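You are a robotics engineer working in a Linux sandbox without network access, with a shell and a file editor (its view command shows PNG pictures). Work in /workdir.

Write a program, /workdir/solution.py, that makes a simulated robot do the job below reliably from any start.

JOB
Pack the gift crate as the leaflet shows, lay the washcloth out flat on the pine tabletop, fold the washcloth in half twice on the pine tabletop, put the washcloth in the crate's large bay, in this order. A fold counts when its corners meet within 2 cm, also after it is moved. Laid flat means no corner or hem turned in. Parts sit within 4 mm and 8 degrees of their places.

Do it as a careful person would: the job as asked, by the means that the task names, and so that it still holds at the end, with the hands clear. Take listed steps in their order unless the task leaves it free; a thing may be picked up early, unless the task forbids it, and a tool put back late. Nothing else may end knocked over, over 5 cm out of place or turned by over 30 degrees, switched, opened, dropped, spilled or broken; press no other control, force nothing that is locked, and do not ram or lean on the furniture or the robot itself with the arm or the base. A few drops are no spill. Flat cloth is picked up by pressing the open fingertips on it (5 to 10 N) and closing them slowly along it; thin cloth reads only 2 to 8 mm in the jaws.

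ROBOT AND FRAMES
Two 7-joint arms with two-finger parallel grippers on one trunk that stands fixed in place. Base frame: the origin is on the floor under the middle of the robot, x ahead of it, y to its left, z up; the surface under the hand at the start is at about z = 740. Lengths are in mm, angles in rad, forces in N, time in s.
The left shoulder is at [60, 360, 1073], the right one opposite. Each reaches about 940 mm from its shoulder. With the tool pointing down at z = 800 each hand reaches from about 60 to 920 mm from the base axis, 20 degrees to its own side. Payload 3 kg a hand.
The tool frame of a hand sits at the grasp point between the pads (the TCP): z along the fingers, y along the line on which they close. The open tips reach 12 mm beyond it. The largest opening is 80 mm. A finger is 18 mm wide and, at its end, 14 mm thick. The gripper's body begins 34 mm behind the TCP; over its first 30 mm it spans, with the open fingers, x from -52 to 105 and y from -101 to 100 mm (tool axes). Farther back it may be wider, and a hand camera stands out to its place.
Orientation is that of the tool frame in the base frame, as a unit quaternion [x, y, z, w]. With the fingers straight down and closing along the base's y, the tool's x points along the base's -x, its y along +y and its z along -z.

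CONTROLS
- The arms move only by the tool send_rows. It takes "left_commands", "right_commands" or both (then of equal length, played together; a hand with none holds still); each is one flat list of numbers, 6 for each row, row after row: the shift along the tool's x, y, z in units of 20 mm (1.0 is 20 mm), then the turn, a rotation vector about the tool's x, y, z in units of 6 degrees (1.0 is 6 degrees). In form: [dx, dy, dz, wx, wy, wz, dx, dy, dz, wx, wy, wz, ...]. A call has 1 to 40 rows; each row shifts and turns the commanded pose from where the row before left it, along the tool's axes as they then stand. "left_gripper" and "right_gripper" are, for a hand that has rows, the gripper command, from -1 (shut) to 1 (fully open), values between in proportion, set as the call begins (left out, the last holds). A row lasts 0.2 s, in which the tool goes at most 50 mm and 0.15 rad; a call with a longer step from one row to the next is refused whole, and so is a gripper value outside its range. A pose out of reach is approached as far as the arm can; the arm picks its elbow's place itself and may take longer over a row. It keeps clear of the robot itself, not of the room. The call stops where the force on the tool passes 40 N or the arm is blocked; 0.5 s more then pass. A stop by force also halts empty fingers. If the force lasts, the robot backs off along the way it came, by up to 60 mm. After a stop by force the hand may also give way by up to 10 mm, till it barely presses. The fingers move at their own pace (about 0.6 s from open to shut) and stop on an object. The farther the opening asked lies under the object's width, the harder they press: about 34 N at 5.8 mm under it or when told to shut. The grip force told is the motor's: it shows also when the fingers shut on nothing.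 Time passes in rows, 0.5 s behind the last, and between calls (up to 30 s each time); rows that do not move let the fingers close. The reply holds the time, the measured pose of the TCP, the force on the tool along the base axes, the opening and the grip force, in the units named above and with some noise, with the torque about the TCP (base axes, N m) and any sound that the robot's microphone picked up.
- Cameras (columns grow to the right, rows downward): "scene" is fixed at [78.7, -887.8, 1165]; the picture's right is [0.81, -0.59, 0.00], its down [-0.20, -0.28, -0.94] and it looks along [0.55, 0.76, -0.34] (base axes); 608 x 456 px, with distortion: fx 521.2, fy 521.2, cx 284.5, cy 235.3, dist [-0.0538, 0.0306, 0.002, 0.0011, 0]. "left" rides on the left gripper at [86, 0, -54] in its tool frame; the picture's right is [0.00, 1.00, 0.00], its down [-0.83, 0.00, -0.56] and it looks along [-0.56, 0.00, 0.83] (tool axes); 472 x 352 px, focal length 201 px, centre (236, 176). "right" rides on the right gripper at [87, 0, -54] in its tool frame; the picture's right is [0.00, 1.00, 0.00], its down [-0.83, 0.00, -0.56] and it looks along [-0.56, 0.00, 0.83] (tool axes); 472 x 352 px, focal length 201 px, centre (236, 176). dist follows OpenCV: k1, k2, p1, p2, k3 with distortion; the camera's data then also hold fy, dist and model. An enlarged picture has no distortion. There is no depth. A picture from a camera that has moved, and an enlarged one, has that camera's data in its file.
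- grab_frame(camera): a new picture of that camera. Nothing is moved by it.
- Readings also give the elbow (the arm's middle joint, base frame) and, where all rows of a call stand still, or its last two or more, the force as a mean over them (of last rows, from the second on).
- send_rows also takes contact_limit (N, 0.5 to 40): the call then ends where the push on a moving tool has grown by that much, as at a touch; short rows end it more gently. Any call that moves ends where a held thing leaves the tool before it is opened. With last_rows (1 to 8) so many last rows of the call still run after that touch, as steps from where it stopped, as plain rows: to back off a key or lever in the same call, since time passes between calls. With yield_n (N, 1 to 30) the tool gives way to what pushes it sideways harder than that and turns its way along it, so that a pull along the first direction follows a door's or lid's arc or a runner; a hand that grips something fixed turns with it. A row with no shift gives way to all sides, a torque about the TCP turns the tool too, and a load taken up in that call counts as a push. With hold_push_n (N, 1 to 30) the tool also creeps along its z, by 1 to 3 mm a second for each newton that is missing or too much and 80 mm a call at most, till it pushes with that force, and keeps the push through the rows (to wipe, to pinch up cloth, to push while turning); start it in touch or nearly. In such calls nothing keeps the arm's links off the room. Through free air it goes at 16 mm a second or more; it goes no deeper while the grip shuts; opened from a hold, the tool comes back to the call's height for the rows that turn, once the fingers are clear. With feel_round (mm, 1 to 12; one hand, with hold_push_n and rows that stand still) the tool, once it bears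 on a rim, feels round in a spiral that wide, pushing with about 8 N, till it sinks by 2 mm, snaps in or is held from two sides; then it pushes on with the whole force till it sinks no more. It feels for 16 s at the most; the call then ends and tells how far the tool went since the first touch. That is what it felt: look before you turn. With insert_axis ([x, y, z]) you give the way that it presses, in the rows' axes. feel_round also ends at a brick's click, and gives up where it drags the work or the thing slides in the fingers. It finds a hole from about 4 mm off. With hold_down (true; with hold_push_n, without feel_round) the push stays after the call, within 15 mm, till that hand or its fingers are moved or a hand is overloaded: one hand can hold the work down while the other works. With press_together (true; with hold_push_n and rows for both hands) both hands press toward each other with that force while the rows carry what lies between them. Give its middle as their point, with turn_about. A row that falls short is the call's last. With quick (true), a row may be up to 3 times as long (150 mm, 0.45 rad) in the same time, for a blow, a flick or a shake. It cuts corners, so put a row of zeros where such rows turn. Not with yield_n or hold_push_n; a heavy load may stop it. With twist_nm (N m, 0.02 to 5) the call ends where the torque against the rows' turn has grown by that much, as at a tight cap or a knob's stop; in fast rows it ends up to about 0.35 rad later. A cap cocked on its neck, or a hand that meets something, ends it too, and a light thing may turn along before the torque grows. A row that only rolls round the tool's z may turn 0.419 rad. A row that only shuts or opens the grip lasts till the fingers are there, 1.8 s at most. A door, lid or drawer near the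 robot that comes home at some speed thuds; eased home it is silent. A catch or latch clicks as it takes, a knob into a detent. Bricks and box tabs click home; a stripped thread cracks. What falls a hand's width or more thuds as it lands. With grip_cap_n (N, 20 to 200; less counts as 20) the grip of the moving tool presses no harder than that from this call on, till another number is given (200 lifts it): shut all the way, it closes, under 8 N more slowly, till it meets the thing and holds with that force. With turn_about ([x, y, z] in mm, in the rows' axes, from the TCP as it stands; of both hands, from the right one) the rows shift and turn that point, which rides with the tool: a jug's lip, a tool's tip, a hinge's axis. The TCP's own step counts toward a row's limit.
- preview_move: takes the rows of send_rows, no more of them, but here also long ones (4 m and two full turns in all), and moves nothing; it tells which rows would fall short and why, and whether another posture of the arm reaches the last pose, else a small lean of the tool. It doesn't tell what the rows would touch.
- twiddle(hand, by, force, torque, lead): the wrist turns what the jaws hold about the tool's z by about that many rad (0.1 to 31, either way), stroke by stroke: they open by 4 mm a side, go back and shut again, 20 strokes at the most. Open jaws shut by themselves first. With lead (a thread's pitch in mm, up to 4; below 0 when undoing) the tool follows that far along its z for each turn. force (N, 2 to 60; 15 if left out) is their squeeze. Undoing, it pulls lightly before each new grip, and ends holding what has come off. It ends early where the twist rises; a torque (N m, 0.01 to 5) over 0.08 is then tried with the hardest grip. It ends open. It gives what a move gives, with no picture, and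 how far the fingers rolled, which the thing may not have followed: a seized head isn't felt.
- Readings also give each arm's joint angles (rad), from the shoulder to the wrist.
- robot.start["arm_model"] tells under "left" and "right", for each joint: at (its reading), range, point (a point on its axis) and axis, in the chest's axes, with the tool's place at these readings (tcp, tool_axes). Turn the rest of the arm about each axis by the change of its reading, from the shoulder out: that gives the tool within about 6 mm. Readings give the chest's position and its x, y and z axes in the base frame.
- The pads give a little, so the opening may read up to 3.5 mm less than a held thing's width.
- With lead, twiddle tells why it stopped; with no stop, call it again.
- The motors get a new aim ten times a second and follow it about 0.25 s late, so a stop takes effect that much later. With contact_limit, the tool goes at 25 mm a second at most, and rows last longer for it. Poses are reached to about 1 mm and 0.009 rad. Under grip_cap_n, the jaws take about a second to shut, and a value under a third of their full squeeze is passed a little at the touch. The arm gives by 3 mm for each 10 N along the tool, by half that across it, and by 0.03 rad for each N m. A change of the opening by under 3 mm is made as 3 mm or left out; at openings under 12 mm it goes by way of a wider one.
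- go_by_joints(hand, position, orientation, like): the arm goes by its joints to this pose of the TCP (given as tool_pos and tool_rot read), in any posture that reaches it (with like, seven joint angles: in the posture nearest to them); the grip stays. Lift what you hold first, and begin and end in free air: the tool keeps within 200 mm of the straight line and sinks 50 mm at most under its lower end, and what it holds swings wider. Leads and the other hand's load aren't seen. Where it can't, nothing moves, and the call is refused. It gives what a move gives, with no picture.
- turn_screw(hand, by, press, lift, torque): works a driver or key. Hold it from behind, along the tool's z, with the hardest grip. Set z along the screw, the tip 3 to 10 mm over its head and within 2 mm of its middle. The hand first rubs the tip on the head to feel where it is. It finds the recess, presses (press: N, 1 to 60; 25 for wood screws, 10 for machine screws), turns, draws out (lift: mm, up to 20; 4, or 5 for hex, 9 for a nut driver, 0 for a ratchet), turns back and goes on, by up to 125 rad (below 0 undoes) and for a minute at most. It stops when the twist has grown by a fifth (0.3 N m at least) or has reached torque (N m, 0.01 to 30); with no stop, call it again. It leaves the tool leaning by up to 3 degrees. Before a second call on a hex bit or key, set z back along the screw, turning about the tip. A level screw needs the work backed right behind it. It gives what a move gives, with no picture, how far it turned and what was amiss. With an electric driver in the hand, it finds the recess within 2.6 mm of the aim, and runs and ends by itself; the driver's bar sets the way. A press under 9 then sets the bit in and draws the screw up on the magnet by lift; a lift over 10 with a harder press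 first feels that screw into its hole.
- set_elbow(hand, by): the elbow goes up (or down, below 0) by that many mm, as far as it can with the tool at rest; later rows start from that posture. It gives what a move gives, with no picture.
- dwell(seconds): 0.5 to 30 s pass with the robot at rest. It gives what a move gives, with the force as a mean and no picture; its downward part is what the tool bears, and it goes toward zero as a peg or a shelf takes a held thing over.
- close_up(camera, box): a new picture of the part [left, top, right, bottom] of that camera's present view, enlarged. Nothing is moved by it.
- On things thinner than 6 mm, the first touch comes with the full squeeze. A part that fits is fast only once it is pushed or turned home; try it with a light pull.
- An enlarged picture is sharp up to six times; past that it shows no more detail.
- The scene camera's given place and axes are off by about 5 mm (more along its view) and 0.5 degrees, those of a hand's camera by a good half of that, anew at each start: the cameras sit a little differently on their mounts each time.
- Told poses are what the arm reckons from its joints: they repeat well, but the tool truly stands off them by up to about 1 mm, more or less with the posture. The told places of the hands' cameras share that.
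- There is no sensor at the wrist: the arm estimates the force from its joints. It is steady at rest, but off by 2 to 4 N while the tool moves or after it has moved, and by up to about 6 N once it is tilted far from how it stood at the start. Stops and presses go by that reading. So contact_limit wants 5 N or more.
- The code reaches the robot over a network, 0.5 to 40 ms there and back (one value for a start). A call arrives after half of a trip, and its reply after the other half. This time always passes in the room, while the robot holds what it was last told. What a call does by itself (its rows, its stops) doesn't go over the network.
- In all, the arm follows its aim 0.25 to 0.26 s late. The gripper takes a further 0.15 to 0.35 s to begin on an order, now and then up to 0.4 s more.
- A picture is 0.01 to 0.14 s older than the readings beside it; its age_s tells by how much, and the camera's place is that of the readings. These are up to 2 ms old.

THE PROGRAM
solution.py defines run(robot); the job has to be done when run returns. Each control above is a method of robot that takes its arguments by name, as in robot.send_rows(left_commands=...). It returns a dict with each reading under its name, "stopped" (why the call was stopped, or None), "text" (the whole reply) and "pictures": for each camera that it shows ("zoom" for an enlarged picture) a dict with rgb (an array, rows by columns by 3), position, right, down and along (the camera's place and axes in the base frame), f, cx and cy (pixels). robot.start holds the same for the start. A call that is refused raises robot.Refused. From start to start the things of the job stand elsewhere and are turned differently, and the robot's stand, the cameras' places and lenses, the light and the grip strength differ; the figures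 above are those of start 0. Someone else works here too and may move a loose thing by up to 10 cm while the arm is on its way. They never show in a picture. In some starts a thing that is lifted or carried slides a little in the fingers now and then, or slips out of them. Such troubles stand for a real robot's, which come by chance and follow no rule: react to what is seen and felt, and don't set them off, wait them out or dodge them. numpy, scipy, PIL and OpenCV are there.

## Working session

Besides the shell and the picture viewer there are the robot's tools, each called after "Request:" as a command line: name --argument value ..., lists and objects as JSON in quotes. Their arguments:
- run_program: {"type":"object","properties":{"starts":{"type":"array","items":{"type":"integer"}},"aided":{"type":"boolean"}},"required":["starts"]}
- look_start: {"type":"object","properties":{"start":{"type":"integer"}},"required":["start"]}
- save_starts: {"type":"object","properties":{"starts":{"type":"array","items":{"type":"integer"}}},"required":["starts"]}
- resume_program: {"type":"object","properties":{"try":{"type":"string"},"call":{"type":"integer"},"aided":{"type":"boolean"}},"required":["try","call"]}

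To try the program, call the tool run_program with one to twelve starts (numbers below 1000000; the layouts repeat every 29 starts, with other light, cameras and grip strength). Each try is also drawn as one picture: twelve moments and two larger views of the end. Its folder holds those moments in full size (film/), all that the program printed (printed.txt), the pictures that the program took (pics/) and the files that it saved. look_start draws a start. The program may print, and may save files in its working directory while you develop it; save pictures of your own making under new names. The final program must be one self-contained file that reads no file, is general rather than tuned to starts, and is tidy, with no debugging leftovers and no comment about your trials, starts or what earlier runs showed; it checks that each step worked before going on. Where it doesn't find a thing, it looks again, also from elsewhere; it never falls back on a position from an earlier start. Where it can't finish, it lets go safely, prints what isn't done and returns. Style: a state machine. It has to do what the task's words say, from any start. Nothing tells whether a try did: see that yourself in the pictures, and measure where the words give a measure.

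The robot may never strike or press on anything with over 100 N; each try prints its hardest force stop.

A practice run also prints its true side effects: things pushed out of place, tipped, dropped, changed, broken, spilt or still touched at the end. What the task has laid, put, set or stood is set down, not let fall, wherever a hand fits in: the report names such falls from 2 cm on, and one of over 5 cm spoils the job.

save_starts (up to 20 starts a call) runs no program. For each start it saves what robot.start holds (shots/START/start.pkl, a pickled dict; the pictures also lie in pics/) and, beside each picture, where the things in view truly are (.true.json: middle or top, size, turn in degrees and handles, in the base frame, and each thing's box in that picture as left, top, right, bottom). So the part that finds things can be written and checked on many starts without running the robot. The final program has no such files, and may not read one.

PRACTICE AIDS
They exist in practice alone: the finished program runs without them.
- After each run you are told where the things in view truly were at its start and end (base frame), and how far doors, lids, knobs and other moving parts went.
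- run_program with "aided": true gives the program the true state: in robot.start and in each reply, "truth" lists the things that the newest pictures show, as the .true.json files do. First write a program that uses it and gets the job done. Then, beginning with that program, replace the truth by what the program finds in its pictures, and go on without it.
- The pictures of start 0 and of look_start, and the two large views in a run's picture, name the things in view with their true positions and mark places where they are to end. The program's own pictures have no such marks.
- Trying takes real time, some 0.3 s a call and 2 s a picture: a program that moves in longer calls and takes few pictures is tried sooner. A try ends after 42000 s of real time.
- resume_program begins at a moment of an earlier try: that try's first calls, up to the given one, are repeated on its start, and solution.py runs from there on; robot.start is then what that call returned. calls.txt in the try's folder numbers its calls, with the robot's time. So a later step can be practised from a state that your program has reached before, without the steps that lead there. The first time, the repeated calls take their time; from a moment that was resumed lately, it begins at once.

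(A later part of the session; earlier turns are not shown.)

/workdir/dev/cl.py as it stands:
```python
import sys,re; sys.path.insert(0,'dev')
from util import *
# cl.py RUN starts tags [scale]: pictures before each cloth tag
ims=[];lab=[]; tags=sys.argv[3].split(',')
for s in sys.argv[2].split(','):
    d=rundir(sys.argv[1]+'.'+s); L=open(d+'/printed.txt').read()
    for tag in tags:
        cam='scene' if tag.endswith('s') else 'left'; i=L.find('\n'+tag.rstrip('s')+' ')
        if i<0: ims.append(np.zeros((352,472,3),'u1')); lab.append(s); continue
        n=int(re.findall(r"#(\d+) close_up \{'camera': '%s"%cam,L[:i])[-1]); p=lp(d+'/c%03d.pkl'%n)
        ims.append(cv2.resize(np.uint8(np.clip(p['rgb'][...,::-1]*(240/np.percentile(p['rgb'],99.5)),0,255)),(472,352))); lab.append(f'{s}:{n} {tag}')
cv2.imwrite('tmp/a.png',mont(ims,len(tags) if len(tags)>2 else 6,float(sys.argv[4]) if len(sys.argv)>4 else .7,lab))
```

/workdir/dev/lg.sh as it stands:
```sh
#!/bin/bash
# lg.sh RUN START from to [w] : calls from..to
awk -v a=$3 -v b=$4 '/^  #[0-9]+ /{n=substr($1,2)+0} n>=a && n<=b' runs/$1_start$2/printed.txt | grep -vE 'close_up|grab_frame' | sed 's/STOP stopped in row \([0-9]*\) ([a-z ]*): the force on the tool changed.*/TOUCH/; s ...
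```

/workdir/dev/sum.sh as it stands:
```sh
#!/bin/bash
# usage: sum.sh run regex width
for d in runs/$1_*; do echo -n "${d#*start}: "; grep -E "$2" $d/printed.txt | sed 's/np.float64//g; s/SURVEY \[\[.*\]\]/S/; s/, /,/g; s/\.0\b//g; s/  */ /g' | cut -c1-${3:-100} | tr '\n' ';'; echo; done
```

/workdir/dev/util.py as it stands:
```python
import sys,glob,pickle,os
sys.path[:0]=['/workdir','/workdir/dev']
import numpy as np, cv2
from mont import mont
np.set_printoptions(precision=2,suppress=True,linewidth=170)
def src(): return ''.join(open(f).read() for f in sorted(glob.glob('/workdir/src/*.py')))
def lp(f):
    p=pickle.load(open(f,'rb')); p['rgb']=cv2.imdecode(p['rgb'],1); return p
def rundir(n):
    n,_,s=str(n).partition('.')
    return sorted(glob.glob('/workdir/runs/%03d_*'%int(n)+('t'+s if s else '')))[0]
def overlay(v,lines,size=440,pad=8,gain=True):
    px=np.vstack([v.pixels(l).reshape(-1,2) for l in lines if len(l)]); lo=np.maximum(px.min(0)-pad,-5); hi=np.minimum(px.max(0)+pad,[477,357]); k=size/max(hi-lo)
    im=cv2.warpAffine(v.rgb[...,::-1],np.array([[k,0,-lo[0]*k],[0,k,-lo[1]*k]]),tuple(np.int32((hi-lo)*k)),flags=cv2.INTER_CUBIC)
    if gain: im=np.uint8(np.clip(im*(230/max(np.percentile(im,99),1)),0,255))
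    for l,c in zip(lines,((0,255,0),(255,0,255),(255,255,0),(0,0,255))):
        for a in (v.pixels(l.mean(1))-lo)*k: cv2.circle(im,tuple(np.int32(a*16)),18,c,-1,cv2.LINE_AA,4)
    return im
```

```bash
cd /workdir && dev/lg.sh 021 73 52 64 220 | sed 's/F\[[^]]*\]//g'
```

```text
 #52 t87.6 R[1] [549.0,263.3,755.2] y56.4 l[3.1,4.5]  g4.4 hold_push_n=5 grip_cap_n=200
 cloth [[708,486,745],[623,427,743],[539,251,741],[777,391,787]] 0.34 792.0 
HOLD [4.4]
 #53 t91.8 L[14] [555.2,480.7,1074.9] y-134.8 l[-0.2,-0.3]  g4.0 R[14] [555.1,253.0,1070.7] y135.2 l[6.7,6.8]  g4.0 
 cloth [[590,489,801],[519,219,847],[567,243,1057],[581,495,1074]] 0.2 1074.0 
 #54 t93.9 L[4] [554.0,491.8,1075.4] y-135.0 l[0.1,0.0]  g4.0 R[4] [553.7,240.2,1074.7] y135.1 l[3.8,3.5]  g4.0 8
 cloth [[588,481,801],[508,215,851],[566,230,1061],[579,507,1075]] 0.18 1077.0 
HOLD [4.0, 4.0]
 #55 t100.9 L[29] [651.9,489.6,791.5] y-135.0 l[0.1,0.0]  g4.0 R[29] [651.8,240.7,791.7] y135.0 l[13.8,14.0]  g4.0 
 cloth [[503,519,647],[464,233,660],[666,233,779],[677,504,791]] 0.6 794.0 
 #56 t102.6 L[2] [651.9,490.1,792.0] y-135.0 l[0.2,0.1]  g79.6 R[2] [651.3,241.0,791.5] y135.1 l[14.0,14.2]  g79.8 
 cloth [[488,518,638],[477,237,634],[677,225,743],[684,518,743]] 0.66 752.0 
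 #57 t104.3 L[5] [661.7,491.3,900.8] y-135.0 l[0.2,0.1]  g79.6 R[5] [661.5,240.5,900.1] y135.1 l[14.0,14.2]  g79.8 
 cloth [[490,518,638],[477,236,634],[677,225,743],[684,518,743]] 0.67 752.0 
 #58 t109.0 R[19] [417.8,-559.5,1039.4] y20.0 l[0.1,-0.1]  g79.8 
 #59 t113.5 L[20] [705.0,370.9,1060.6] y0.1 l[-14.0,0.3]  g79.6 
SHAPE 0.62 [179. 295. 191. 288.] [2. 3. 0. 1.]
FLAT 0.67 12.0
spread: it did not work to lay the washcloth flat
 #63 t115.1 L[2] [705.0,371.2,1060.5] y0.1 l[-14.0,0.2]  g59.6 R[2] [417.9,-559.4,1039.6] y19.9 l[0.2,0.0]  g59.8 
 #64 t116.0 L[2] [712.2,371.5,1089.8] y0.1 l[-13.9,0.2]  g59.6 R[2] [415.8,-559.1,1069.3] y19.9 l[0.2,0.0]  g59.8 
```

```bash
cd /workdir
python3 dev/cl.py 021 117,128,58 FLAT,FOLD1,FOLD1s,FOLD2s 0.6; dev/sum.sh 021 '^(SHAPE 0.(2|5[0-3])|INBAY)' | grep -E '^(117|128|58|125|126)' | sed 's/SHAPE//g; s/\. / /g' | cut -c1-200
```

```text
117:  0.52 [150 297 154 298.] [8 2 4 3.]; 0.26 [160 146 152 150.] [4 9 6 9.];INBAY 0.26 [144 150 150 161.] [10 6 8 7.] True;
125:  0.51 [150 294 149 300.] [7 2 2 6.]; 0.26 [148 148 148 158.] [3 4 5 4.];INBAY 0.26 [143 145 158 159.] [ 3 6 2 16.] True; 0.28 [150 156 165 169.] [ 4 8 6 17.]; 0.20 [163 141 121 121.] [ 6 13 3 8.]
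126:  0.50 [150 294 146 300.] [7 2 0 5.]; 0.24 [150 134 148 150.] [2 2 1 5.];INBAY 0.24 [137 147 148 152.] [5 2 3 8.] True;
128:  0.50 [143 296 156 298.] [7 7 1 5.]; 0.25 [152 144 150 154.] [3 7 6 8.];INBAY 0.26 [143 150 154 160.] [ 2 7 7 11.] True;
58:  0.51 [151 292 151 298.] [8 4 3 6.]; 0.25 [148 145 150 149.] [1 0 8 6.];INBAY 0.26 [146 150 147 159.] [7 7 7 6.] True;
```

View /workdir/tmp/a.png

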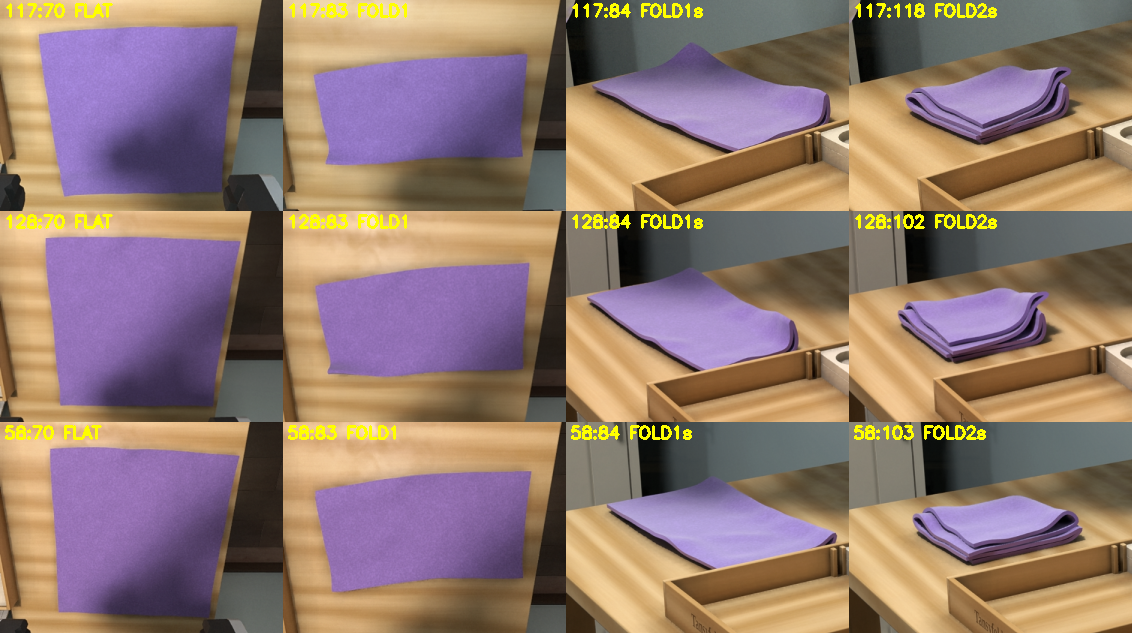

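```bash
cd /workdir; ls; wc -l src/*; cat build.sh; cat src/a_base.py
```

```text
build.sh
dev
mont.py
pics
runs
shots
show.py
solution.py
src
start0
tmp
tr.py
  319 src/a_base.py
  191 src/b_see.py
  364 src/c_things.py
   78 src/d_plan.py
  166 src/e_scene.py
  168 src/f_pack.py
  122 src/g_shape.py
  334 src/h_cloth.py
  131 src/i_job.py
 1873 total
#!/bin/bash
# dev build: build.sh [variant file]; final: build.sh final
cd /workdir
if [ "$1" = final ]; then cat src/*.py > solution.py; else cat src/*.py dev/trace.py dev/hook.py $1 > solution.py; fi
python3 -c "import solution" && wc -l solution.py
import collections
import contextlib
import itertools

import cv2
import numpy as np
from scipy import ndimage
from scipy.optimize import least_squares
from scipy.spatial.transform import Rotation

HANDS = ("left", "right")
SHOULDER = {"left": np.array([60.0, 360.0, 1073.0]), "right": np.array([60.0, -360.0, 1073.0])}
TABLE_Z = 740.0
TIP = 12.0                      # fingertips beyond the TCP
CAMERA = np.array([86.0, 0.0, -54.0])   # in the tool frame
UPPER_ARM, FOREARM = 326.6, 392.8
FOREARM_CRANK = 0.212           # between the forearm's axis and the line from elbow to wrist
WRIST_BEND = 12.0               # a straighter wrist may flip over
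WRIST_REACH = 706.0             # shoulder to wrist, a little short of the straight arm
WRIST_ROOM = 280.0              # the least that the wrist stays ahead of the shoulder
WRIST_ROLL = (-3.648, 2.077)    # range of the last joint
ELBOW_ROLL = 0.45               # of the third joint, with the elbow up and a little out
DOWN = np.diag([-1.0, 1.0, -1.0])
UP = np.array([0.0, 0.0, 1.0])


class Trouble(Exception):
    """A step did not work; the state machine decides whether to try it again."""


# ---------------------------------------------------------------- geometry

def other(hand):
    return HANDS[hand == "left"]


def unit(v):
    return np.asarray(v, float) / max(np.linalg.norm(v), 1e-9)


def wrap(angle, period=360.0):
    return (angle + period / 2) % period - period / 2


def bearing(v):
    return float(np.degrees(np.arctan2(v[1], v[0])))


def heading(angle):
    return np.array([np.cos(np.radians(angle)), np.sin(np.radians(angle))])


def about_z(angle):
    return Rotation.from_euler("z", angle, degrees=True).as_matrix()


def at(xy, height):
    """The point that lies so high above the tabletop."""
    return np.array([xy[0], xy[1], TABLE_Z + height])


class Pose:
    """A tool pose: position, yaw from the straight-down stance, and the way the fingers lean (degrees)."""

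    def __init__(self, pos, yaw=0.0, lean=(0.0, 0.0)):
        self.pos, self.yaw, self.lean = np.array(pos, float), float(yaw), np.array(lean, float)

    @classmethod
    def from_matrix(cls, pos, rot, yaw_near):
        lean = unit(rot[:2, 2]) * np.degrees(np.arccos(np.clip(-rot[2, 2], -1, 1)))
        turn = cls(pos, 0, lean).tilt.T @ rot @ DOWN
        return cls(pos, yaw_near + wrap(bearing(turn[:, 0]) - yaw_near), lean)

    @property
    def tilt(self):
        return Rotation.from_rotvec(np.radians([self.lean[1], -self.lean[0], 0])).as_matrix()

    @property
    def rot(self):
        return self.tilt @ about_z(self.yaw) @ DOWN

    def shifted(self, by):
        return Pose(self.pos + np.pad(np.asarray(by, float), (0, 3 - len(by))), self.yaw, self.lean)

    def raised_to(self, height):
        return Pose(at(self.pos, height), self.yaw, self.lean)

    def toward(self, other, share):
        return Pose(self.pos + (other.pos - self.pos) * share, self.yaw + (other.yaw - self.yaw) * share,
                    self.lean + (other.lean - self.lean) * share)

    def place(self, points):
        """Points of the tool frame in the base frame."""
        return np.asarray(points, float) @ self.rot.T + self.pos


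def yaw_range(hand, pos, margin=14.0):
    """The yaws that the wrist allows at a place."""
    out = bearing(np.asarray(pos)[:2] - SHOULDER[hand][:2])
    low, high = np.degrees(WRIST_ROLL) if hand == "left" else -np.degrees(WRIST_ROLL[::-1])
    return out + low + margin, out + high - margin


def allowed_yaws(hand, pos, yaw, period=360.0):
    low, high = yaw_range(hand, pos)
    return list(np.arange(low + (yaw - low) % period, high, period))


def wrist_bend(wrist, along):
    """How far (degrees) the tool is bent down or aside from the forearm, with the elbow up."""
    far, out = np.linalg.norm(wrist), unit(wrist[:2])
    elbow = np.arccos(np.clip((FOREARM ** 2 + far ** 2 - UPPER_ARM ** 2) / (2 * FOREARM * far), -1, 1))
    forearm = np.arccos(-wrist[2] / far) - elbow - FOREARM_CRANK
    aside = np.arcsin(abs(along[1] * out[0] - along[0] * out[1]))
    return np.degrees(forearm - np.arctan2(along[:2] @ out, -along[2]) + 0.6 * aside)


def reach_left(hand, pose):
    """How much farther the arm could stretch, draw in or straighten its wrist; below zero the pose is out of reach."""
    along = pose.rot[:, 2]
    flange = pose.pos - 207.0 * along - SHOULDER[hand]
    wrist = flange - 88.0 * unit(flange - along * (flange @ along))
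    return min(WRIST_REACH - np.linalg.norm(wrist), flange[0] - WRIST_ROOM, 3.0 * (wrist_bend(wrist, along) - WRIST_BEND))


def leaned_to_reach(hand, pose, most=50.0):
    """The pose with the fingers leaned away from the shoulder just as far as the reach needs."""
    out = unit((pose.pos - SHOULDER[hand])[:2])
    leaned = (Pose(pose.pos, pose.yaw, pose.lean + out * angle) for angle in np.arange(0.0, most + 1, 2.0))
    return max(leaned, key=lambda p: min(reach_left(hand, p), 0.0))


def viewing_pose(hand, target, yaw, distance, pitch=0.0):
    """A pose in reach from which the hand's camera has the target in the clear part of its picture."""
    out = unit((target - SHOULDER[hand])[:2])
    sight = CAMERA + distance * unit([-0.33, 0.0, 0.95])
    poses = (Pose(target, yaw, heading(yaw) * pitch + out * angle) for angle in sorted(range(-30, 50, 2), key=abs))
    return max((pose.shifted(-pose.rot @ sight) for pose in poses), key=lambda pose: min(reach_left(hand, pose), 15.0))


class View:
    """A picture with its camera."""

    def __init__(self, picture, mount=None):
        self.rgb = picture["rgb"]
        self.f, self.centre = picture["f"], np.array([picture["cx"], picture["cy"]]) - 0.5
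        self.told_pos = np.array(picture["position"], float)
        axes = np.column_stack([picture[k] for k in ("right", "down", "along")])
        self.told_axes = Rotation.from_matrix(axes).as_matrix()
        self.correct(np.zeros(6) if mount is None else mount)

    def correct(self, mount):
        """Apply the camera's error on its mount: a shift and a turn in its own axes."""
        self.pos = self.told_pos + self.told_axes @ mount[:3]
        self.axes = self.told_axes @ Rotation.from_rotvec(mount[3:]).as_matrix()

    def pixels(self, points):
        seen = (np.asarray(points, float) - self.pos) @ self.axes
        return seen[..., :2] / np.maximum(seen[..., 2:], 1e-3) * self.f + self.centre

    def rays(self, pixels):
        flat = (np.asarray(pixels, float) - self.centre) / self.f
        rays = np.concatenate([flat, np.ones_like(flat[..., :1])], -1) @ self.axes.T
        return rays / np.linalg.norm(rays, axis=-1, keepdims=True)

    def on_level(self, pixels, height):
        rays = self.rays(pixels)
        return self.pos + rays * (TABLE_Z + height - self.pos[2]) / np.minimum(rays[..., 2:], -1e-3)

    def shows(self, points, margin=0.0):
        px = self.pixels(points)
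        return np.all((px >= margin) & (px <= np.array(self.rgb.shape[1::-1]) - 1 - margin), -1)

    def behind_fingers(self, points):
        """Whether the points lie in the part of the picture that the hand itself takes up."""
        seen = (np.asarray(points, float) - self.pos) @ self.axes
        return seen[..., 1] > 0.2 * seen[..., 2]

    @staticmethod
    def read(image, pixels):
        px = np.clip(pixels, -1e4, 1e4).astype(np.float32)
        return cv2.remap(image, px[..., 0], px[..., 1], cv2.INTER_LINEAR, borderMode=cv2.BORDER_REPLICATE)

    def sample(self, points, image=None):
        return self.read(self.rgb if image is None else image, self.pixels(points))


class Grid:
    """A raster over the table: rows run along x, columns along y."""

    def __init__(self, low, high, step=1.0):
        self.low, self.step = np.array(low, float), step
        self.xy = np.stack(np.meshgrid(*(np.arange(a, b, step) for a, b in zip(low, high)), indexing="ij"), -1)

    def level(self, height):
        return np.concatenate([self.xy, np.full_like(self.xy[..., :1], TABLE_Z + height)], -1)

    def to_table(self, cells):
        """OpenCV's (column, row) as (x, y)."""
        return np.asarray(cells, float)[..., ::-1] * self.step + self.low

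    def read(self, image, xy):
        cells = np.moveaxis((np.asarray(xy, float) - self.low) / self.step, -1, 0)
        return ndimage.map_coordinates(image.astype(np.float32), cells.reshape(2, -1), order=1).reshape(cells.shape[1:])


# ---------------------------------------------------------------- the robot

class Arms:
    """The robot's controls in terms of poses in the base frame."""

    def __init__(self, robot):
        self.robot, self.now = robot, robot.start
        self.mount = {hand: np.zeros(6) for hand in HANDS}
        self.aim = {hand: self.pose(hand) for hand in HANDS}    # where the next rows begin
        self.readings = dict.fromkeys(HANDS, 1)                 # how many readings that rests on

    def pose(self, hand):
        pos = np.array(self.now[hand + "_tool_pos"])
        roll = np.degrees(self.now[hand + "_joint angles"][6])
        near = bearing(pos - SHOULDER[hand]) + (roll if hand == "left" else -roll)
        return Pose.from_matrix(pos, Rotation.from_quat(self.now[hand + "_tool_rot"]).as_matrix(), near)

    def gap(self, hand):
        return self.now[hand + "_finger_gap"]

    def force(self, hand):
        return np.array(self.now.get(hand + "_mean force", self.now[hand + "_wrist_force"]))

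    def height(self, hand):
        return self.pose(hand).pos[2] - TABLE_Z

    def send(self, poses, gap=None, **options):
        """Play one row for each pose, with one hand or both; returns why the call was stopped, if it was."""
        for hand, own in poses.items():
            options[hand + "_commands"] = self.rows([self.aim[hand]] + own)
            opening = gap.get(hand) if isinstance(gap, dict) else gap
            if opening is not None:
                options[hand + "_gripper"] = float(np.clip(opening / 40.0 - 1, -1, 1))
        self.now = self.robot.send_rows(**options)
        stopped = self.now["stopped"] or ("out of reach" if "out of reach" in self.now["text"] else None)
        for hand, own in poses.items():
            self.track(hand, None if stopped or "hold_push_n" in options else own[-1])
        return stopped

    def track(self, hand, goal):
        """Each move ends a little off its aim, so the aim is averaged over the readings since the last stop."""
        read = self.pose(hand)
        if goal is None or np.linalg.norm(goal.pos - read.pos) + abs(goal.yaw - read.yaw) > 2.5:
            self.aim[hand], self.readings[hand] = read, 0
        elif goal is not self.aim[hand]:
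            self.readings[hand] = min(self.readings[hand] + 1, 5)
            self.aim[hand] = goal.toward(read, 1 / self.readings[hand])

    def wait(self, hands, rows=1, **options):
        return self.send({hand: [self.aim[hand]] * rows for hand in ([hands] if hands in HANDS else hands)}, **options)

    def move(self, paths, step=46.0, rest=0, **options):
        """Lead the hands in step through their waypoints; `step` is mm a row, for all legs or for each."""
        paths = {hand: [path] if isinstance(path, Pose) else list(path) for hand, path in paths.items()}
        legs = max(map(len, paths.values()))
        paths = {hand: [self.aim[hand]] + path + path[-1:] * (legs - len(path)) for hand, path in paths.items()}
        poses = {hand: [] for hand in paths}
        for leg, length in enumerate(np.broadcast_to(step, legs)):
            ends = [path[leg:leg + 2] for path in paths.values()]
            count = int(np.ceil(max(max(np.linalg.norm(b.pos - a.pos) / length, 0.1,
                                        (abs(b.yaw - a.yaw) + np.linalg.norm(b.lean - a.lean)) / 8.4)
                                    for a, b in ends)))
            for hand, (a, b) in zip(paths, ends):
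                poses[hand] += [a.toward(b, (k + 1) / count) for k in range(count)]
        poses = {hand: own + own[-1:] * rest for hand, own in poses.items()}
        for first in range(0, max(map(len, poses.values())), 40):
            stopped = self.send({hand: own[first:first + 40] for hand, own in poses.items()}, **options)
            if stopped:
                return stopped
        return None

    def relax(self, hand):
        """Bring an elbow that has wandered aside back up; the tool has to be in free air."""
        joints, pose = np.array(self.now[hand + "_joint angles"]), self.pose(hand)
        if abs(joints[2] - ELBOW_ROLL) > 0.5:
            joints[[0, 2, 4]] = joints[0] + joints[2] - ELBOW_ROLL, ELBOW_ROLL, 0.0
            with contextlib.suppress(self.robot.Refused):
                self.now = self.robot.go_by_joints(hand=hand, position=pose.pos.tolist(), like=joints.tolist(),
                                                   orientation=list(self.now[hand + "_tool_rot"]))
                self.track(hand, None)

    @staticmethod
    def rows(poses):
        rows = []
        for a, b in itertools.pairwise(poses):
            shift = a.rot.T @ (b.pos - a.pos)
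            turn = Rotation.from_matrix(a.rot.T @ b.rot).as_rotvec()
            shift *= min(1.0, 49.5 / max(np.linalg.norm(shift), 1e-9))
            turn *= min(1.0, 0.149 / max(np.linalg.norm(turn), 1e-9))
            rows += np.round(np.r_[shift / 20.0, np.degrees(turn) / 6.0], 6).tolist()
        return rows

    def look(self, hand, points=None, margin=6.0):
        """A picture from a hand's camera, enlarged to the given points if there are any."""
        if points is None:
            return View(self.robot.grab_frame(camera=hand)["pictures"][hand], self.mount[hand])
        whole = self.camera_at(hand, self.pose(hand))
        size = np.array(whole.rgb.shape[1::-1])
        px = whole.pixels(points)
        low = np.clip(px.min(0) - margin, 0, size - 24)
        high = np.clip(px.max(0) + margin, low + 24, size)
        reply = self.robot.close_up(camera=hand, box=[int(v) for v in np.r_[low, high]])
        return View(reply["pictures"]["zoom"], self.mount[hand])

    def camera_at(self, hand, pose):
        """Where a hand's camera would be, with the tool at this pose."""
        start = self.robot.start
        view = View(start["pictures"][hand])
        turn = pose.rot @ Rotation.from_quat(start[hand + "_tool_rot"]).as_matrix().T
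        view.told_pos = pose.pos + turn @ (view.told_pos - start[hand + "_tool_pos"])
        view.told_axes = turn @ view.told_axes
        view.correct(self.mount[hand])
        return view
```

```bash
cd /workdir; cat src/h_cloth.py
```

```text
# ---------------------------------------------------------------- handling the washcloth

class Cloth:
    """The ways of looking at the washcloth, pushing it about and taking hold of it."""
    LEANS = sorted(itertools.product(range(-45, 46, 5), repeat=2), key=np.linalg.norm)
    SIGNS = {"right": -1, "left": 1}
    OVERHANG = 31.0     # beyond the table's left edge, for a grip on its two faces

    def __init__(self, scene):
        self.scene, self.arms, self.crate = scene, scene.arms, scene.crate
        skin = Gripper(None, 60).skin()
        self.body = skin[skin[:, 2] <= -34]

    @property
    def table(self):
        return self.scene.table

    def room(self, pose):
        return clearance(pose.place(self.body), self.scene.bodies()).min()

    def stance(self, hand, xy, height, yaw, level=False):
        """The most upright pose in reach that keeps the hand's body clear, or None; `level` keeps both tips as high."""
        poses = (Pose(at(xy, height), yaw, heading(yaw) * pitch + heading(yaw + 90) * roll)
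                 for pitch, roll in self.LEANS if not (level and roll))
        return next((pose for pose in poses if reach_left(hand, pose) >= 0 and self.room(pose) > 7), None)

    def lead(self, paths, **options):
        """Move the hands along their paths, all the way."""
        if any(pose is None for path in paths.values() for pose in path):
            raise Trouble("the washcloth is out of reach")
        stopped = self.arms.move(paths, **options)
        if stopped:
            raise Trouble(f"a move with the washcloth fell short: {stopped}")

    def approach(self, poses, gap):
        """Bring the hands over everything and down to these poses."""
        skin, bodies = Gripper(None, 80).skin(), self.scene.bodies()

        def way(hand, pose):
            now = self.arms.pose(hand).raised_to(max(100.0, self.arms.height(hand)))
            return [now] + route(now, pose.raised_to(100), skin, bodies)

        self.lead({hand: way(hand, pose) if pose else [None] for hand, pose in poses.items()}, gap=gap)
        self.lead({hand: [pose.shifted(UP * 25), pose] for hand, pose in poses.items()}, step=[46, 20])

    def look_from(self, xy, height):
        """Put the left hand's camera straight above the place."""
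        now, pose = self.arms.pose("left"), Pose(at(xy, height), 0, (-14, 0))
        pose = pose.shifted(-(pose.rot @ CAMERA)[:2])
        pose = leaned_to_reach("left", pose.shifted((max(0.0, 420 - pose.pos[0]), 0)))
        self.lead({"left": [now.raised_to(max(130.0, self.arms.height("left"))), pose]}, gap=80, rest=1)
        self.arms.relax("left")

    def outline(self, low, high, height=3.0):
        view = self.arms.look("left", rectangle((low + high) / 2, (high - low) / 2, TABLE_Z + height))
        return Shape(view, self.scene.white["left"], Grid(low, high, np.max(high - low) / 450), height)

    def survey(self, height=3.0):
        """Find the washcloth, from more than one place if need be, and take its outline from above."""
        table, trouble = self.table, None
        grid = Grid((table.near - 80, table.right), (table.near + 620, table.left + 80), 2.0)
        for ahead, aside in ((140, 200), (300, 200), (140, 480)):
            self.look_from((table.near + ahead, table.left - aside), 320)
            try:
                line = Shape(self.arms.look("left"), self.scene.white["left"], grid, height).line
                return self.outline(line.min(0) - 25, line.max(0) + 25, height)
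            except Trouble as unseen:
                trouble = unseen
        raise trouble

    def corner_at(self, xy, height):
        """Measure a corner that is about here from straight above."""
        self.look_from(xy, 190)
        corner = self.outline(np.subtract(xy, 110), np.add(xy, 110), height).corner_near(xy)
        if corner is None or np.linalg.norm(corner.tip - xy) > 40:
            raise Trouble("the washcloth's corner is not where it should be")
        return corner.tip

    def slide(self, start, end, yaw=0.0, turn=0.0, gap=80, height=21.0):
        """Press on the cloth with the left fingertips and slide it over the table."""
        pose = self.stance("left", start, height, yaw, level=True) or Pose(at(start, height), yaw)
        self.approach({"left": pose}, gap)
        self.arms.wait("left", 4, hold_push_n=5)
        pose = self.arms.pose("left")
        self.lead({"left": [Pose(np.r_[end, pose.pos[2]], yaw + turn, heading(yaw + turn) * (pose.lean @ heading(yaw)))]},
                  step=14, hold_push_n=5)

    def pinch(self, poses, gap, push):
        """Press the open fingertips down and close them on the cloth."""
        self.approach(poses, gap)
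        self.arms.wait(list(poses), 4, hold_push_n=push)
        self.arms.wait(list(poses), hold_push_n=push, gap=0, grip_cap_n=200)
        self.check_hold(poses)

    def check_hold(self, hands, least=1.0):
        for hand in hands:
            if not least < self.arms.gap(hand) < 16:
                raise Trouble(f"the {hand} hand has no proper hold of the washcloth")

    def grip_faces(self, x, layers):
        """Take what hangs over the table's left edge between the left jaws, one above and one below."""
        grip = Pose(at((x, self.table.left + TIP + 5), 2.0 * layers), 0, (0, -90))
        beside = grip.shifted((0, 34))
        while reach_left("left", beside) < 0 and beside.pos[0] > x - 100:
            beside = beside.shifted((-10, 0))
        over = Pose(beside.pos + (0, -10, 150), 0, (0, -45))
        self.lead({"left": [over, beside.shifted(UP * 60), beside, grip.shifted((0, 10))]}, step=[46, 46, 30, 20], gap=80)
        if self.arms.move({"left": grip}, step=5, contact_limit=9):
            self.arms.move({"left": self.arms.pose("left").shifted((0, 5))})
        self.arms.wait("left", gap=0, grip_cap_n=200)
        self.check_hold(["left"], 2.5 * layers - 1.3)

    def let_go(self):
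        """Lower what the hands still hold onto the table, open them and take them clear."""
        holding = [hand for hand in HANDS if 1 < self.arms.gap(hand) < 16 and self.arms.height(hand) > 70]
        if holding:
            middle = np.mean([self.arms.pose(hand).pos[1] for hand in holding])
            over = {hand: self.arms.pose(hand).shifted((0, self.table.left - 200 - middle)) for hand in holding}
            ahead = max(self.table.near + 170, 560.0)
            self.arms.move({hand: [pose.raised_to(max(250.0, pose.pos[2] - TABLE_Z)),
                                   self.stance(hand, (ahead, pose.pos[1]), 55, pose.yaw) or pose.raised_to(150)]
                            for hand, pose in over.items()}, step=25)
        self.arms.wait(HANDS, 2, gap=60)
        poses = {hand: self.arms.pose(hand) for hand in HANDS}
        back = {hand: pose.shifted(-30 * pose.rot[:, 2]) for hand, pose in poses.items()}
        self.arms.move({hand: [pose, pose.raised_to(max(160.0, pose.pos[2] - TABLE_Z))] for hand, pose in back.items()})
        self.scene.park("right")


class Folder(Cloth):
    """The steps that lay the washcloth flat, fold it twice and put it in the bay."""
    INSET = 28.0        # from a corner's tip to the pinch
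    GRIP_FROM_CORNER = 60.0
    FLIP_SHIFT = -2.0
    FLIP = ((122, 45, -75), (90, 92, -50), (50, 118, -25), (0, 128, 0), (-75, 100, 25), (-122, 55, 30), (-136, 35, 30))
    STOW = ((-115, 195, -45), (-110, 160, -45), (-50, 120, -45), (5, 95, -45), (30, 72, -45), (42, 57, -45))

    def __init__(self, scene):
        super().__init__(scene)
        self.laid_ends = []     # where the hands last left what they took for a hem
        self.twist = 0.0        # how far the packet has still to be turned before it is stowed

    def crate_side(self):
        return placed(rectangle((0, 0), Crate.HALF, 0.0), self.crate.spot)[:, 1].max()

    def lane(self):
        """The line along which both hands lay the cloth down: as far from the crate as the right hand's reach allows."""
        far = max(self.table.near, 370) + SIDE
        lanes = self.table.left - np.arange(175.0, 206.0, 10.0)
        return next((y for y in lanes if self.stance("right", (far, y - 120), 25, 90)), lanes[-1])

    def abreast(self, stops, lane, span, yaws):
        """Paths for the two hands, side by side through the stops (x, height)."""
        return {hand: [self.stance(hand, (x, lane + sign * span / 2), height, yaws[hand]) for x, height in stops]
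                for hand, sign in self.SIGNS.items()}

    def farthest(self, x, y, height, yaw):
        """The largest x up to the given one that the right hand reaches."""
        return next((x - back for back in range(0, 200, 10) if self.stance("right", (x - back, y), height, yaw)), x)

    def release_both(self, gap, sweep):
        self.arms.wait(HANDS, 2, gap=gap)
        poses = {hand: leaned_to_reach(hand, self.arms.pose(hand).shifted(sweep), 20) for hand in HANDS}
        self.arms.move({hand: [pose, pose.raised_to(160)] for hand, pose in poses.items()}, step=[15, 40])
        self.scene.park("right")

    def corner_grip(self, hand, corner):
        """The pose that straddles a corner, and the yaw with which the hand then lays it down as a far corner."""
        liked, low_high = (100, -150)[hand == "left"], yaw_range(hand, corner.tip)
        for yaw in sorted(allowed_yaws(hand, corner.tip, corner.inward, 180), key=lambda yaw: abs(yaw - liked)):
            pose = self.stance(hand, corner.tip + self.INSET * heading(corner.inward), 18, yaw, level=True)
            last = yaw + wrap(-135 * self.SIGNS[hand] - corner.inward)
            if pose and low_high[0] < last < low_high[1]:
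                return pose, last
        return None, None

    def offer_hem(self, shape):
        """Choose a hem and arrange it so that each hand can take one end; returns the ends."""
        right, left = shape.hem(self.laid_ends)
        facing = wrap(bearing(left.tip - right.tip) - 90)
        while abs(facing + 30) > 70:
            turn, middle = np.clip(-facing, -100, 100), np.array([self.table.near + 200, self.table.left - 180])
            self.slide(shape.middle, middle, -turn / 2 - 45, turn)
            tips = [middle + about_z(turn)[:2, :2] @ (corner.tip - shape.middle) for corner in (right, left)]
            shape, facing = self.survey(), facing + turn
            right, left = (shape.corner_near(tip, 12) for tip in tips)
        if (np.linalg.norm(left.tip - right.tip) < 0.9 * SIDE or left.tip[1] < right.tip[1] + 110
                or self.corner_grip("right", right)[0] is None):
            handy = max(self.table.near + 50, 400), self.crate_side() + 76
            yaw = min(allowed_yaws("left", right.tip, right.inward, 180), key=lambda yaw: abs(yaw + 60))
            self.slide(right.tip + 26 * heading(right.inward), handy, yaw, -115 - yaw, gap=4)
            shape = self.survey()
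            right, left = shape.corner_near(handy + self.INSET * heading(-115)), shape.corner_near(left.tip, 40)
        return right, left

    def take_hem(self, shape):
        """Pinch both ends of a hem; returns the yaws with which the hands hold it across the table."""
        right, left = self.offer_hem(shape)
        (right_pose, right_yaw), (left_pose, left_yaw) = self.corner_grip("right", right), self.corner_grip("left", left)
        self.laid_ends = [right.tip, left.tip] if None in (right_pose, left_pose) else []
        self.pinch({"left": right_pose and left_pose}, 66, 5)
        aside = np.r_[15 * heading(bearing(left.tip - right.tip) + 100), 30]        # room for the other arm
        self.arms.move({"left": Pose(left_pose.pos + aside, left_pose.yaw, left_pose.lean + (0, -28))})
        self.pinch({"right": right_pose}, 64, 5)
        return {"right": right_yaw, "left": left_yaw}

    def span(self):
        return np.linalg.norm(self.arms.pose("left").pos - self.arms.pose("right").pos)

    def spread(self, shape):
        """Lift the cloth by one hem till it hangs free, and lay it down moving away from the robot."""
        yaws, lane, near = self.take_hem(shape), self.lane(), self.table.near
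        slack, taut = (self.abreast([(max(near + 60, 420), 335)], lane, span, yaws)
                       for span in (min(self.span(), SIDE - 70), SIDE - 45))
        self.lead({hand: [self.arms.pose(hand).raised_to(130)] + slack[hand] for hand in HANDS}, step=36)
        self.arms.move({hand: taut[hand][0] or slack[hand] for hand in HANDS}, step=4, contact_limit=8)
        self.check_hold(HANDS)
        span = self.span() - 4
        end = self.farthest(max(near, 410) + SIDE, lane - span / 2, 52, yaws["right"])
        begin = max(end - 350, near - 60, 360)
        stops = (begin, 325), (begin, 300), (begin + 40, 230), (end - 90, 75), (end - 20, 62), (end, 52)
        self.lead(self.abreast(stops, lane, span, yaws), step=[20, 8, 25, 25, 22, 15])
        self.laid_ends = [self.arms.pose(hand).pos[:2] for hand in self.SIGNS]
        self.release_both(80, (10, 0, 25))

    def smooth(self):
        """Draw the cloth out by its far hem till it lies flat and wholly on the table; returns its outline."""
        shape = self.survey()
        for _ in range(3):
            if shape.area < 0.65 * SIDE ** 2:
                break
            far, rolled = shape.quad()[1:3].mean(0), SIDE - shape.sides()[[0, 2]].min()
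            ahead = max(np.clip(3 * rolled - 20, 25, 70), self.table.near + 20 + SIDE - far[0])
            aside = np.clip(0.0, self.crate_side() + 12 - shape.line[:, 1].min(), self.table.left - 8 - shape.line[:, 1].max())
            self.slide(far - (45, 0), far + (ahead - 45, aside))
            shape = self.survey()
            if shape.is_flat() and self.table.holds(shape.line).all() or not shape.is_open():
                break
        if shape.is_open():
            self.laid_ends = []
        return shape

    def fold_once(self, shape):
        """Lift the flat cloth by the ends of its middle line, so that the halves hang together, and lay it down."""
        tips, near = shape.tips(), self.table.near
        halves = np.linalg.norm(tips[[1, 2]] - tips[[0, 3]], axis=1) / 2 + 2
        for _ in range(3):
            ends = [tips[far] + unit(tips[close] - tips[far]) * half for (close, far), half in zip(((0, 1), (3, 2)), halves)]
            across = unit(ends[1] - ends[0])
            places = {"right": ends[0] + 36 * across, "left": ends[1] - 36 * across}
            yaws = {"right": bearing(across), "left": bearing(across) - 180}
            back = next((back for back in range(0, 140, 10)
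                         if self.stance("right", places["right"] - (back, 0), 20, yaws["right"], level=True)), 140)
            if not back:
                break
            start = tips[[0, 3]].mean(0) + (max(45, near + back + 25 - tips[0, 0]), 0)
            self.slide(start, start - (back + 5, 0))
            tips = self.survey().tips()
        self.pinch({hand: self.stance(hand, places[hand], 20, yaws[hand], level=True) for hand in HANDS}, 46, 7)
        lane, span, yaws = self.lane(), np.linalg.norm(places["left"] - places["right"]), {"right": 90, "left": -90}
        end = self.farthest(max(near + 175, 590), lane - span / 2, 34, 90)
        begin = max(end - 230, near - 40, 365)
        graze = (145, 118) if begin > near - 30 else (115, 95)
        stops = (begin, 165), (begin + 10, graze[0]), (begin + 90, graze[1]), (end - 35, 48), (end, 34)
        paths = self.abreast(stops, lane, span, yaws)
        self.lead({hand: [self.arms.pose(hand).raised_to(150), paths[hand][0]] for hand in HANDS}, step=22, rest=3)
        self.lead({hand: paths[hand][1:] for hand in HANDS}, step=18)
        self.release_both(40, (45, 0, 4))

    def fold_twice(self, shape):
        """Take the strip's left end by its faces and turn it over onto the right end."""
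        right, _, _, left = shape.tips()
        edge, half = self.table.left + self.OVERHANG, np.linalg.norm(left - right) / 2
        x = np.clip(left[0], max(self.table.near + 18, 410), max(self.table.near + 18, 470))
        for _ in range(3):
            skew = bearing(left - right) - 90
            self.slide(left + 65 * heading(skew) - 80 * heading(skew + 90), (x + 65, edge - 80), skew - 90, -skew, 60, 26)
            right, left = self.corner_at((x, edge - 2 * half), 6.0), self.corner_at((x, edge), 0.0)
            if abs(left[1] - edge) < 8 and abs(left[0] - right[0]) < 15:
                break
        x = left[0] + self.GRIP_FROM_CORNER
        self.grip_faces(x, 2)
        shares = np.interp([aside for aside, _, _ in self.FLIP], (-122, 122), (1, 0))
        path = [Pose(at((x + (right[0] - left[0] + self.FLIP_SHIFT) * share, right[1] + SIDE / 2 + aside), height), 0, (0, lean))
                for share, (aside, height, lean) in zip(shares, self.FLIP)]
        self.lead({"left": [self.cleared(pose) for pose in path]}, step=20)
        self.arms.wait("left", gap=30)
        pose, self.twist = self.arms.pose("left"), -90.0
        self.arms.move({"left": [self.cleared(pose.shifted((0, -25, 12))), Pose(pose.pos + (0, -25, 130))]}, step=[10, 40])

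    def cleared(self, pose):
        """The pose, raised as far as the hand's body needs to pass the crate."""
        bodies = self.crate.solids() + self.crate.contents()
        while clearance(pose.place(self.body), bodies).min() < 2:
            pose = pose.shifted(UP * 3)
        return pose

    def stow(self, shape):
        """Turn the packet's open side over the table's edge, take it there, and draw it over the crate's wall into the bay."""
        quad, edge = shape.quad(), self.table.left + self.OVERHANG
        skew = bearing(quad[3] - quad[0]) - 90
        x, half = max(quad[0, 0], self.table.near + 28), SIDE / 4
        start = quad[0] + half * (heading(skew) + heading(skew + 90))
        self.slide(start, (x + half, edge - half), skew, self.twist - skew, 50, 36)
        self.twist = 0.0
        corner = self.corner_at((x, edge), 8.0)
        if abs(corner[1] - edge) > 7:
            self.slide(corner + (half, -half), (corner[0] + half, edge - half), -90, 0, 50, 36)
            corner = self.corner_at((corner[0], edge), 8.0)
        x = corner[0] + self.GRIP_FROM_CORNER
        self.grip_faces(x, 4)
        rise = [Pose(at((x, self.table.left + aside), height), 0, (0, lean))
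                for aside, height, lean in ((10, 60, -85), (-20, 130, -75), (-100, 195, -70))]
        yaw, along = self.crate.spot[2], Crate.BAY[0] + self.GRIP_FROM_CORNER - half
        path = [Pose(placed((along, aside, height), self.crate.spot), yaw, heading(yaw + 90) * lean)
                for aside, height, lean in self.STOW]
        self.lead({"left": rise + path[:1]}, step=25, rest=3)
        self.lead({"left": path[1:]}, step=16)
        self.arms.wait("left", gap=30)
        pose, aside = self.arms.pose("left"), np.r_[heading(yaw + 90), 0]
        self.arms.move({"left": [pose.shifted(20 * aside + 14 * UP), pose.shifted(35 * aside + 45 * UP),
                                 Pose(pose.pos + 35 * aside + 130 * UP, 0, (-14, 0))]}, step=[10, 15, 40])

    def view_bay(self):
        bay = placed(np.r_[Crate.BAY, 0.0], self.crate.spot)[:2]
        self.look_from(bay, 260)
        self.scene.sight_crate("left", 7.0)
        return self.outline(bay - 170, bay + 170, 22.0)

    def in_bay(self, shape):
        own = own_frame(np.pad(shape.line, ((0, 0), (0, 1))), self.crate.spot)[:, :2]
        return box_distance(own - Crate.BAY, Crate.BAY_HALF).max() < 4
```

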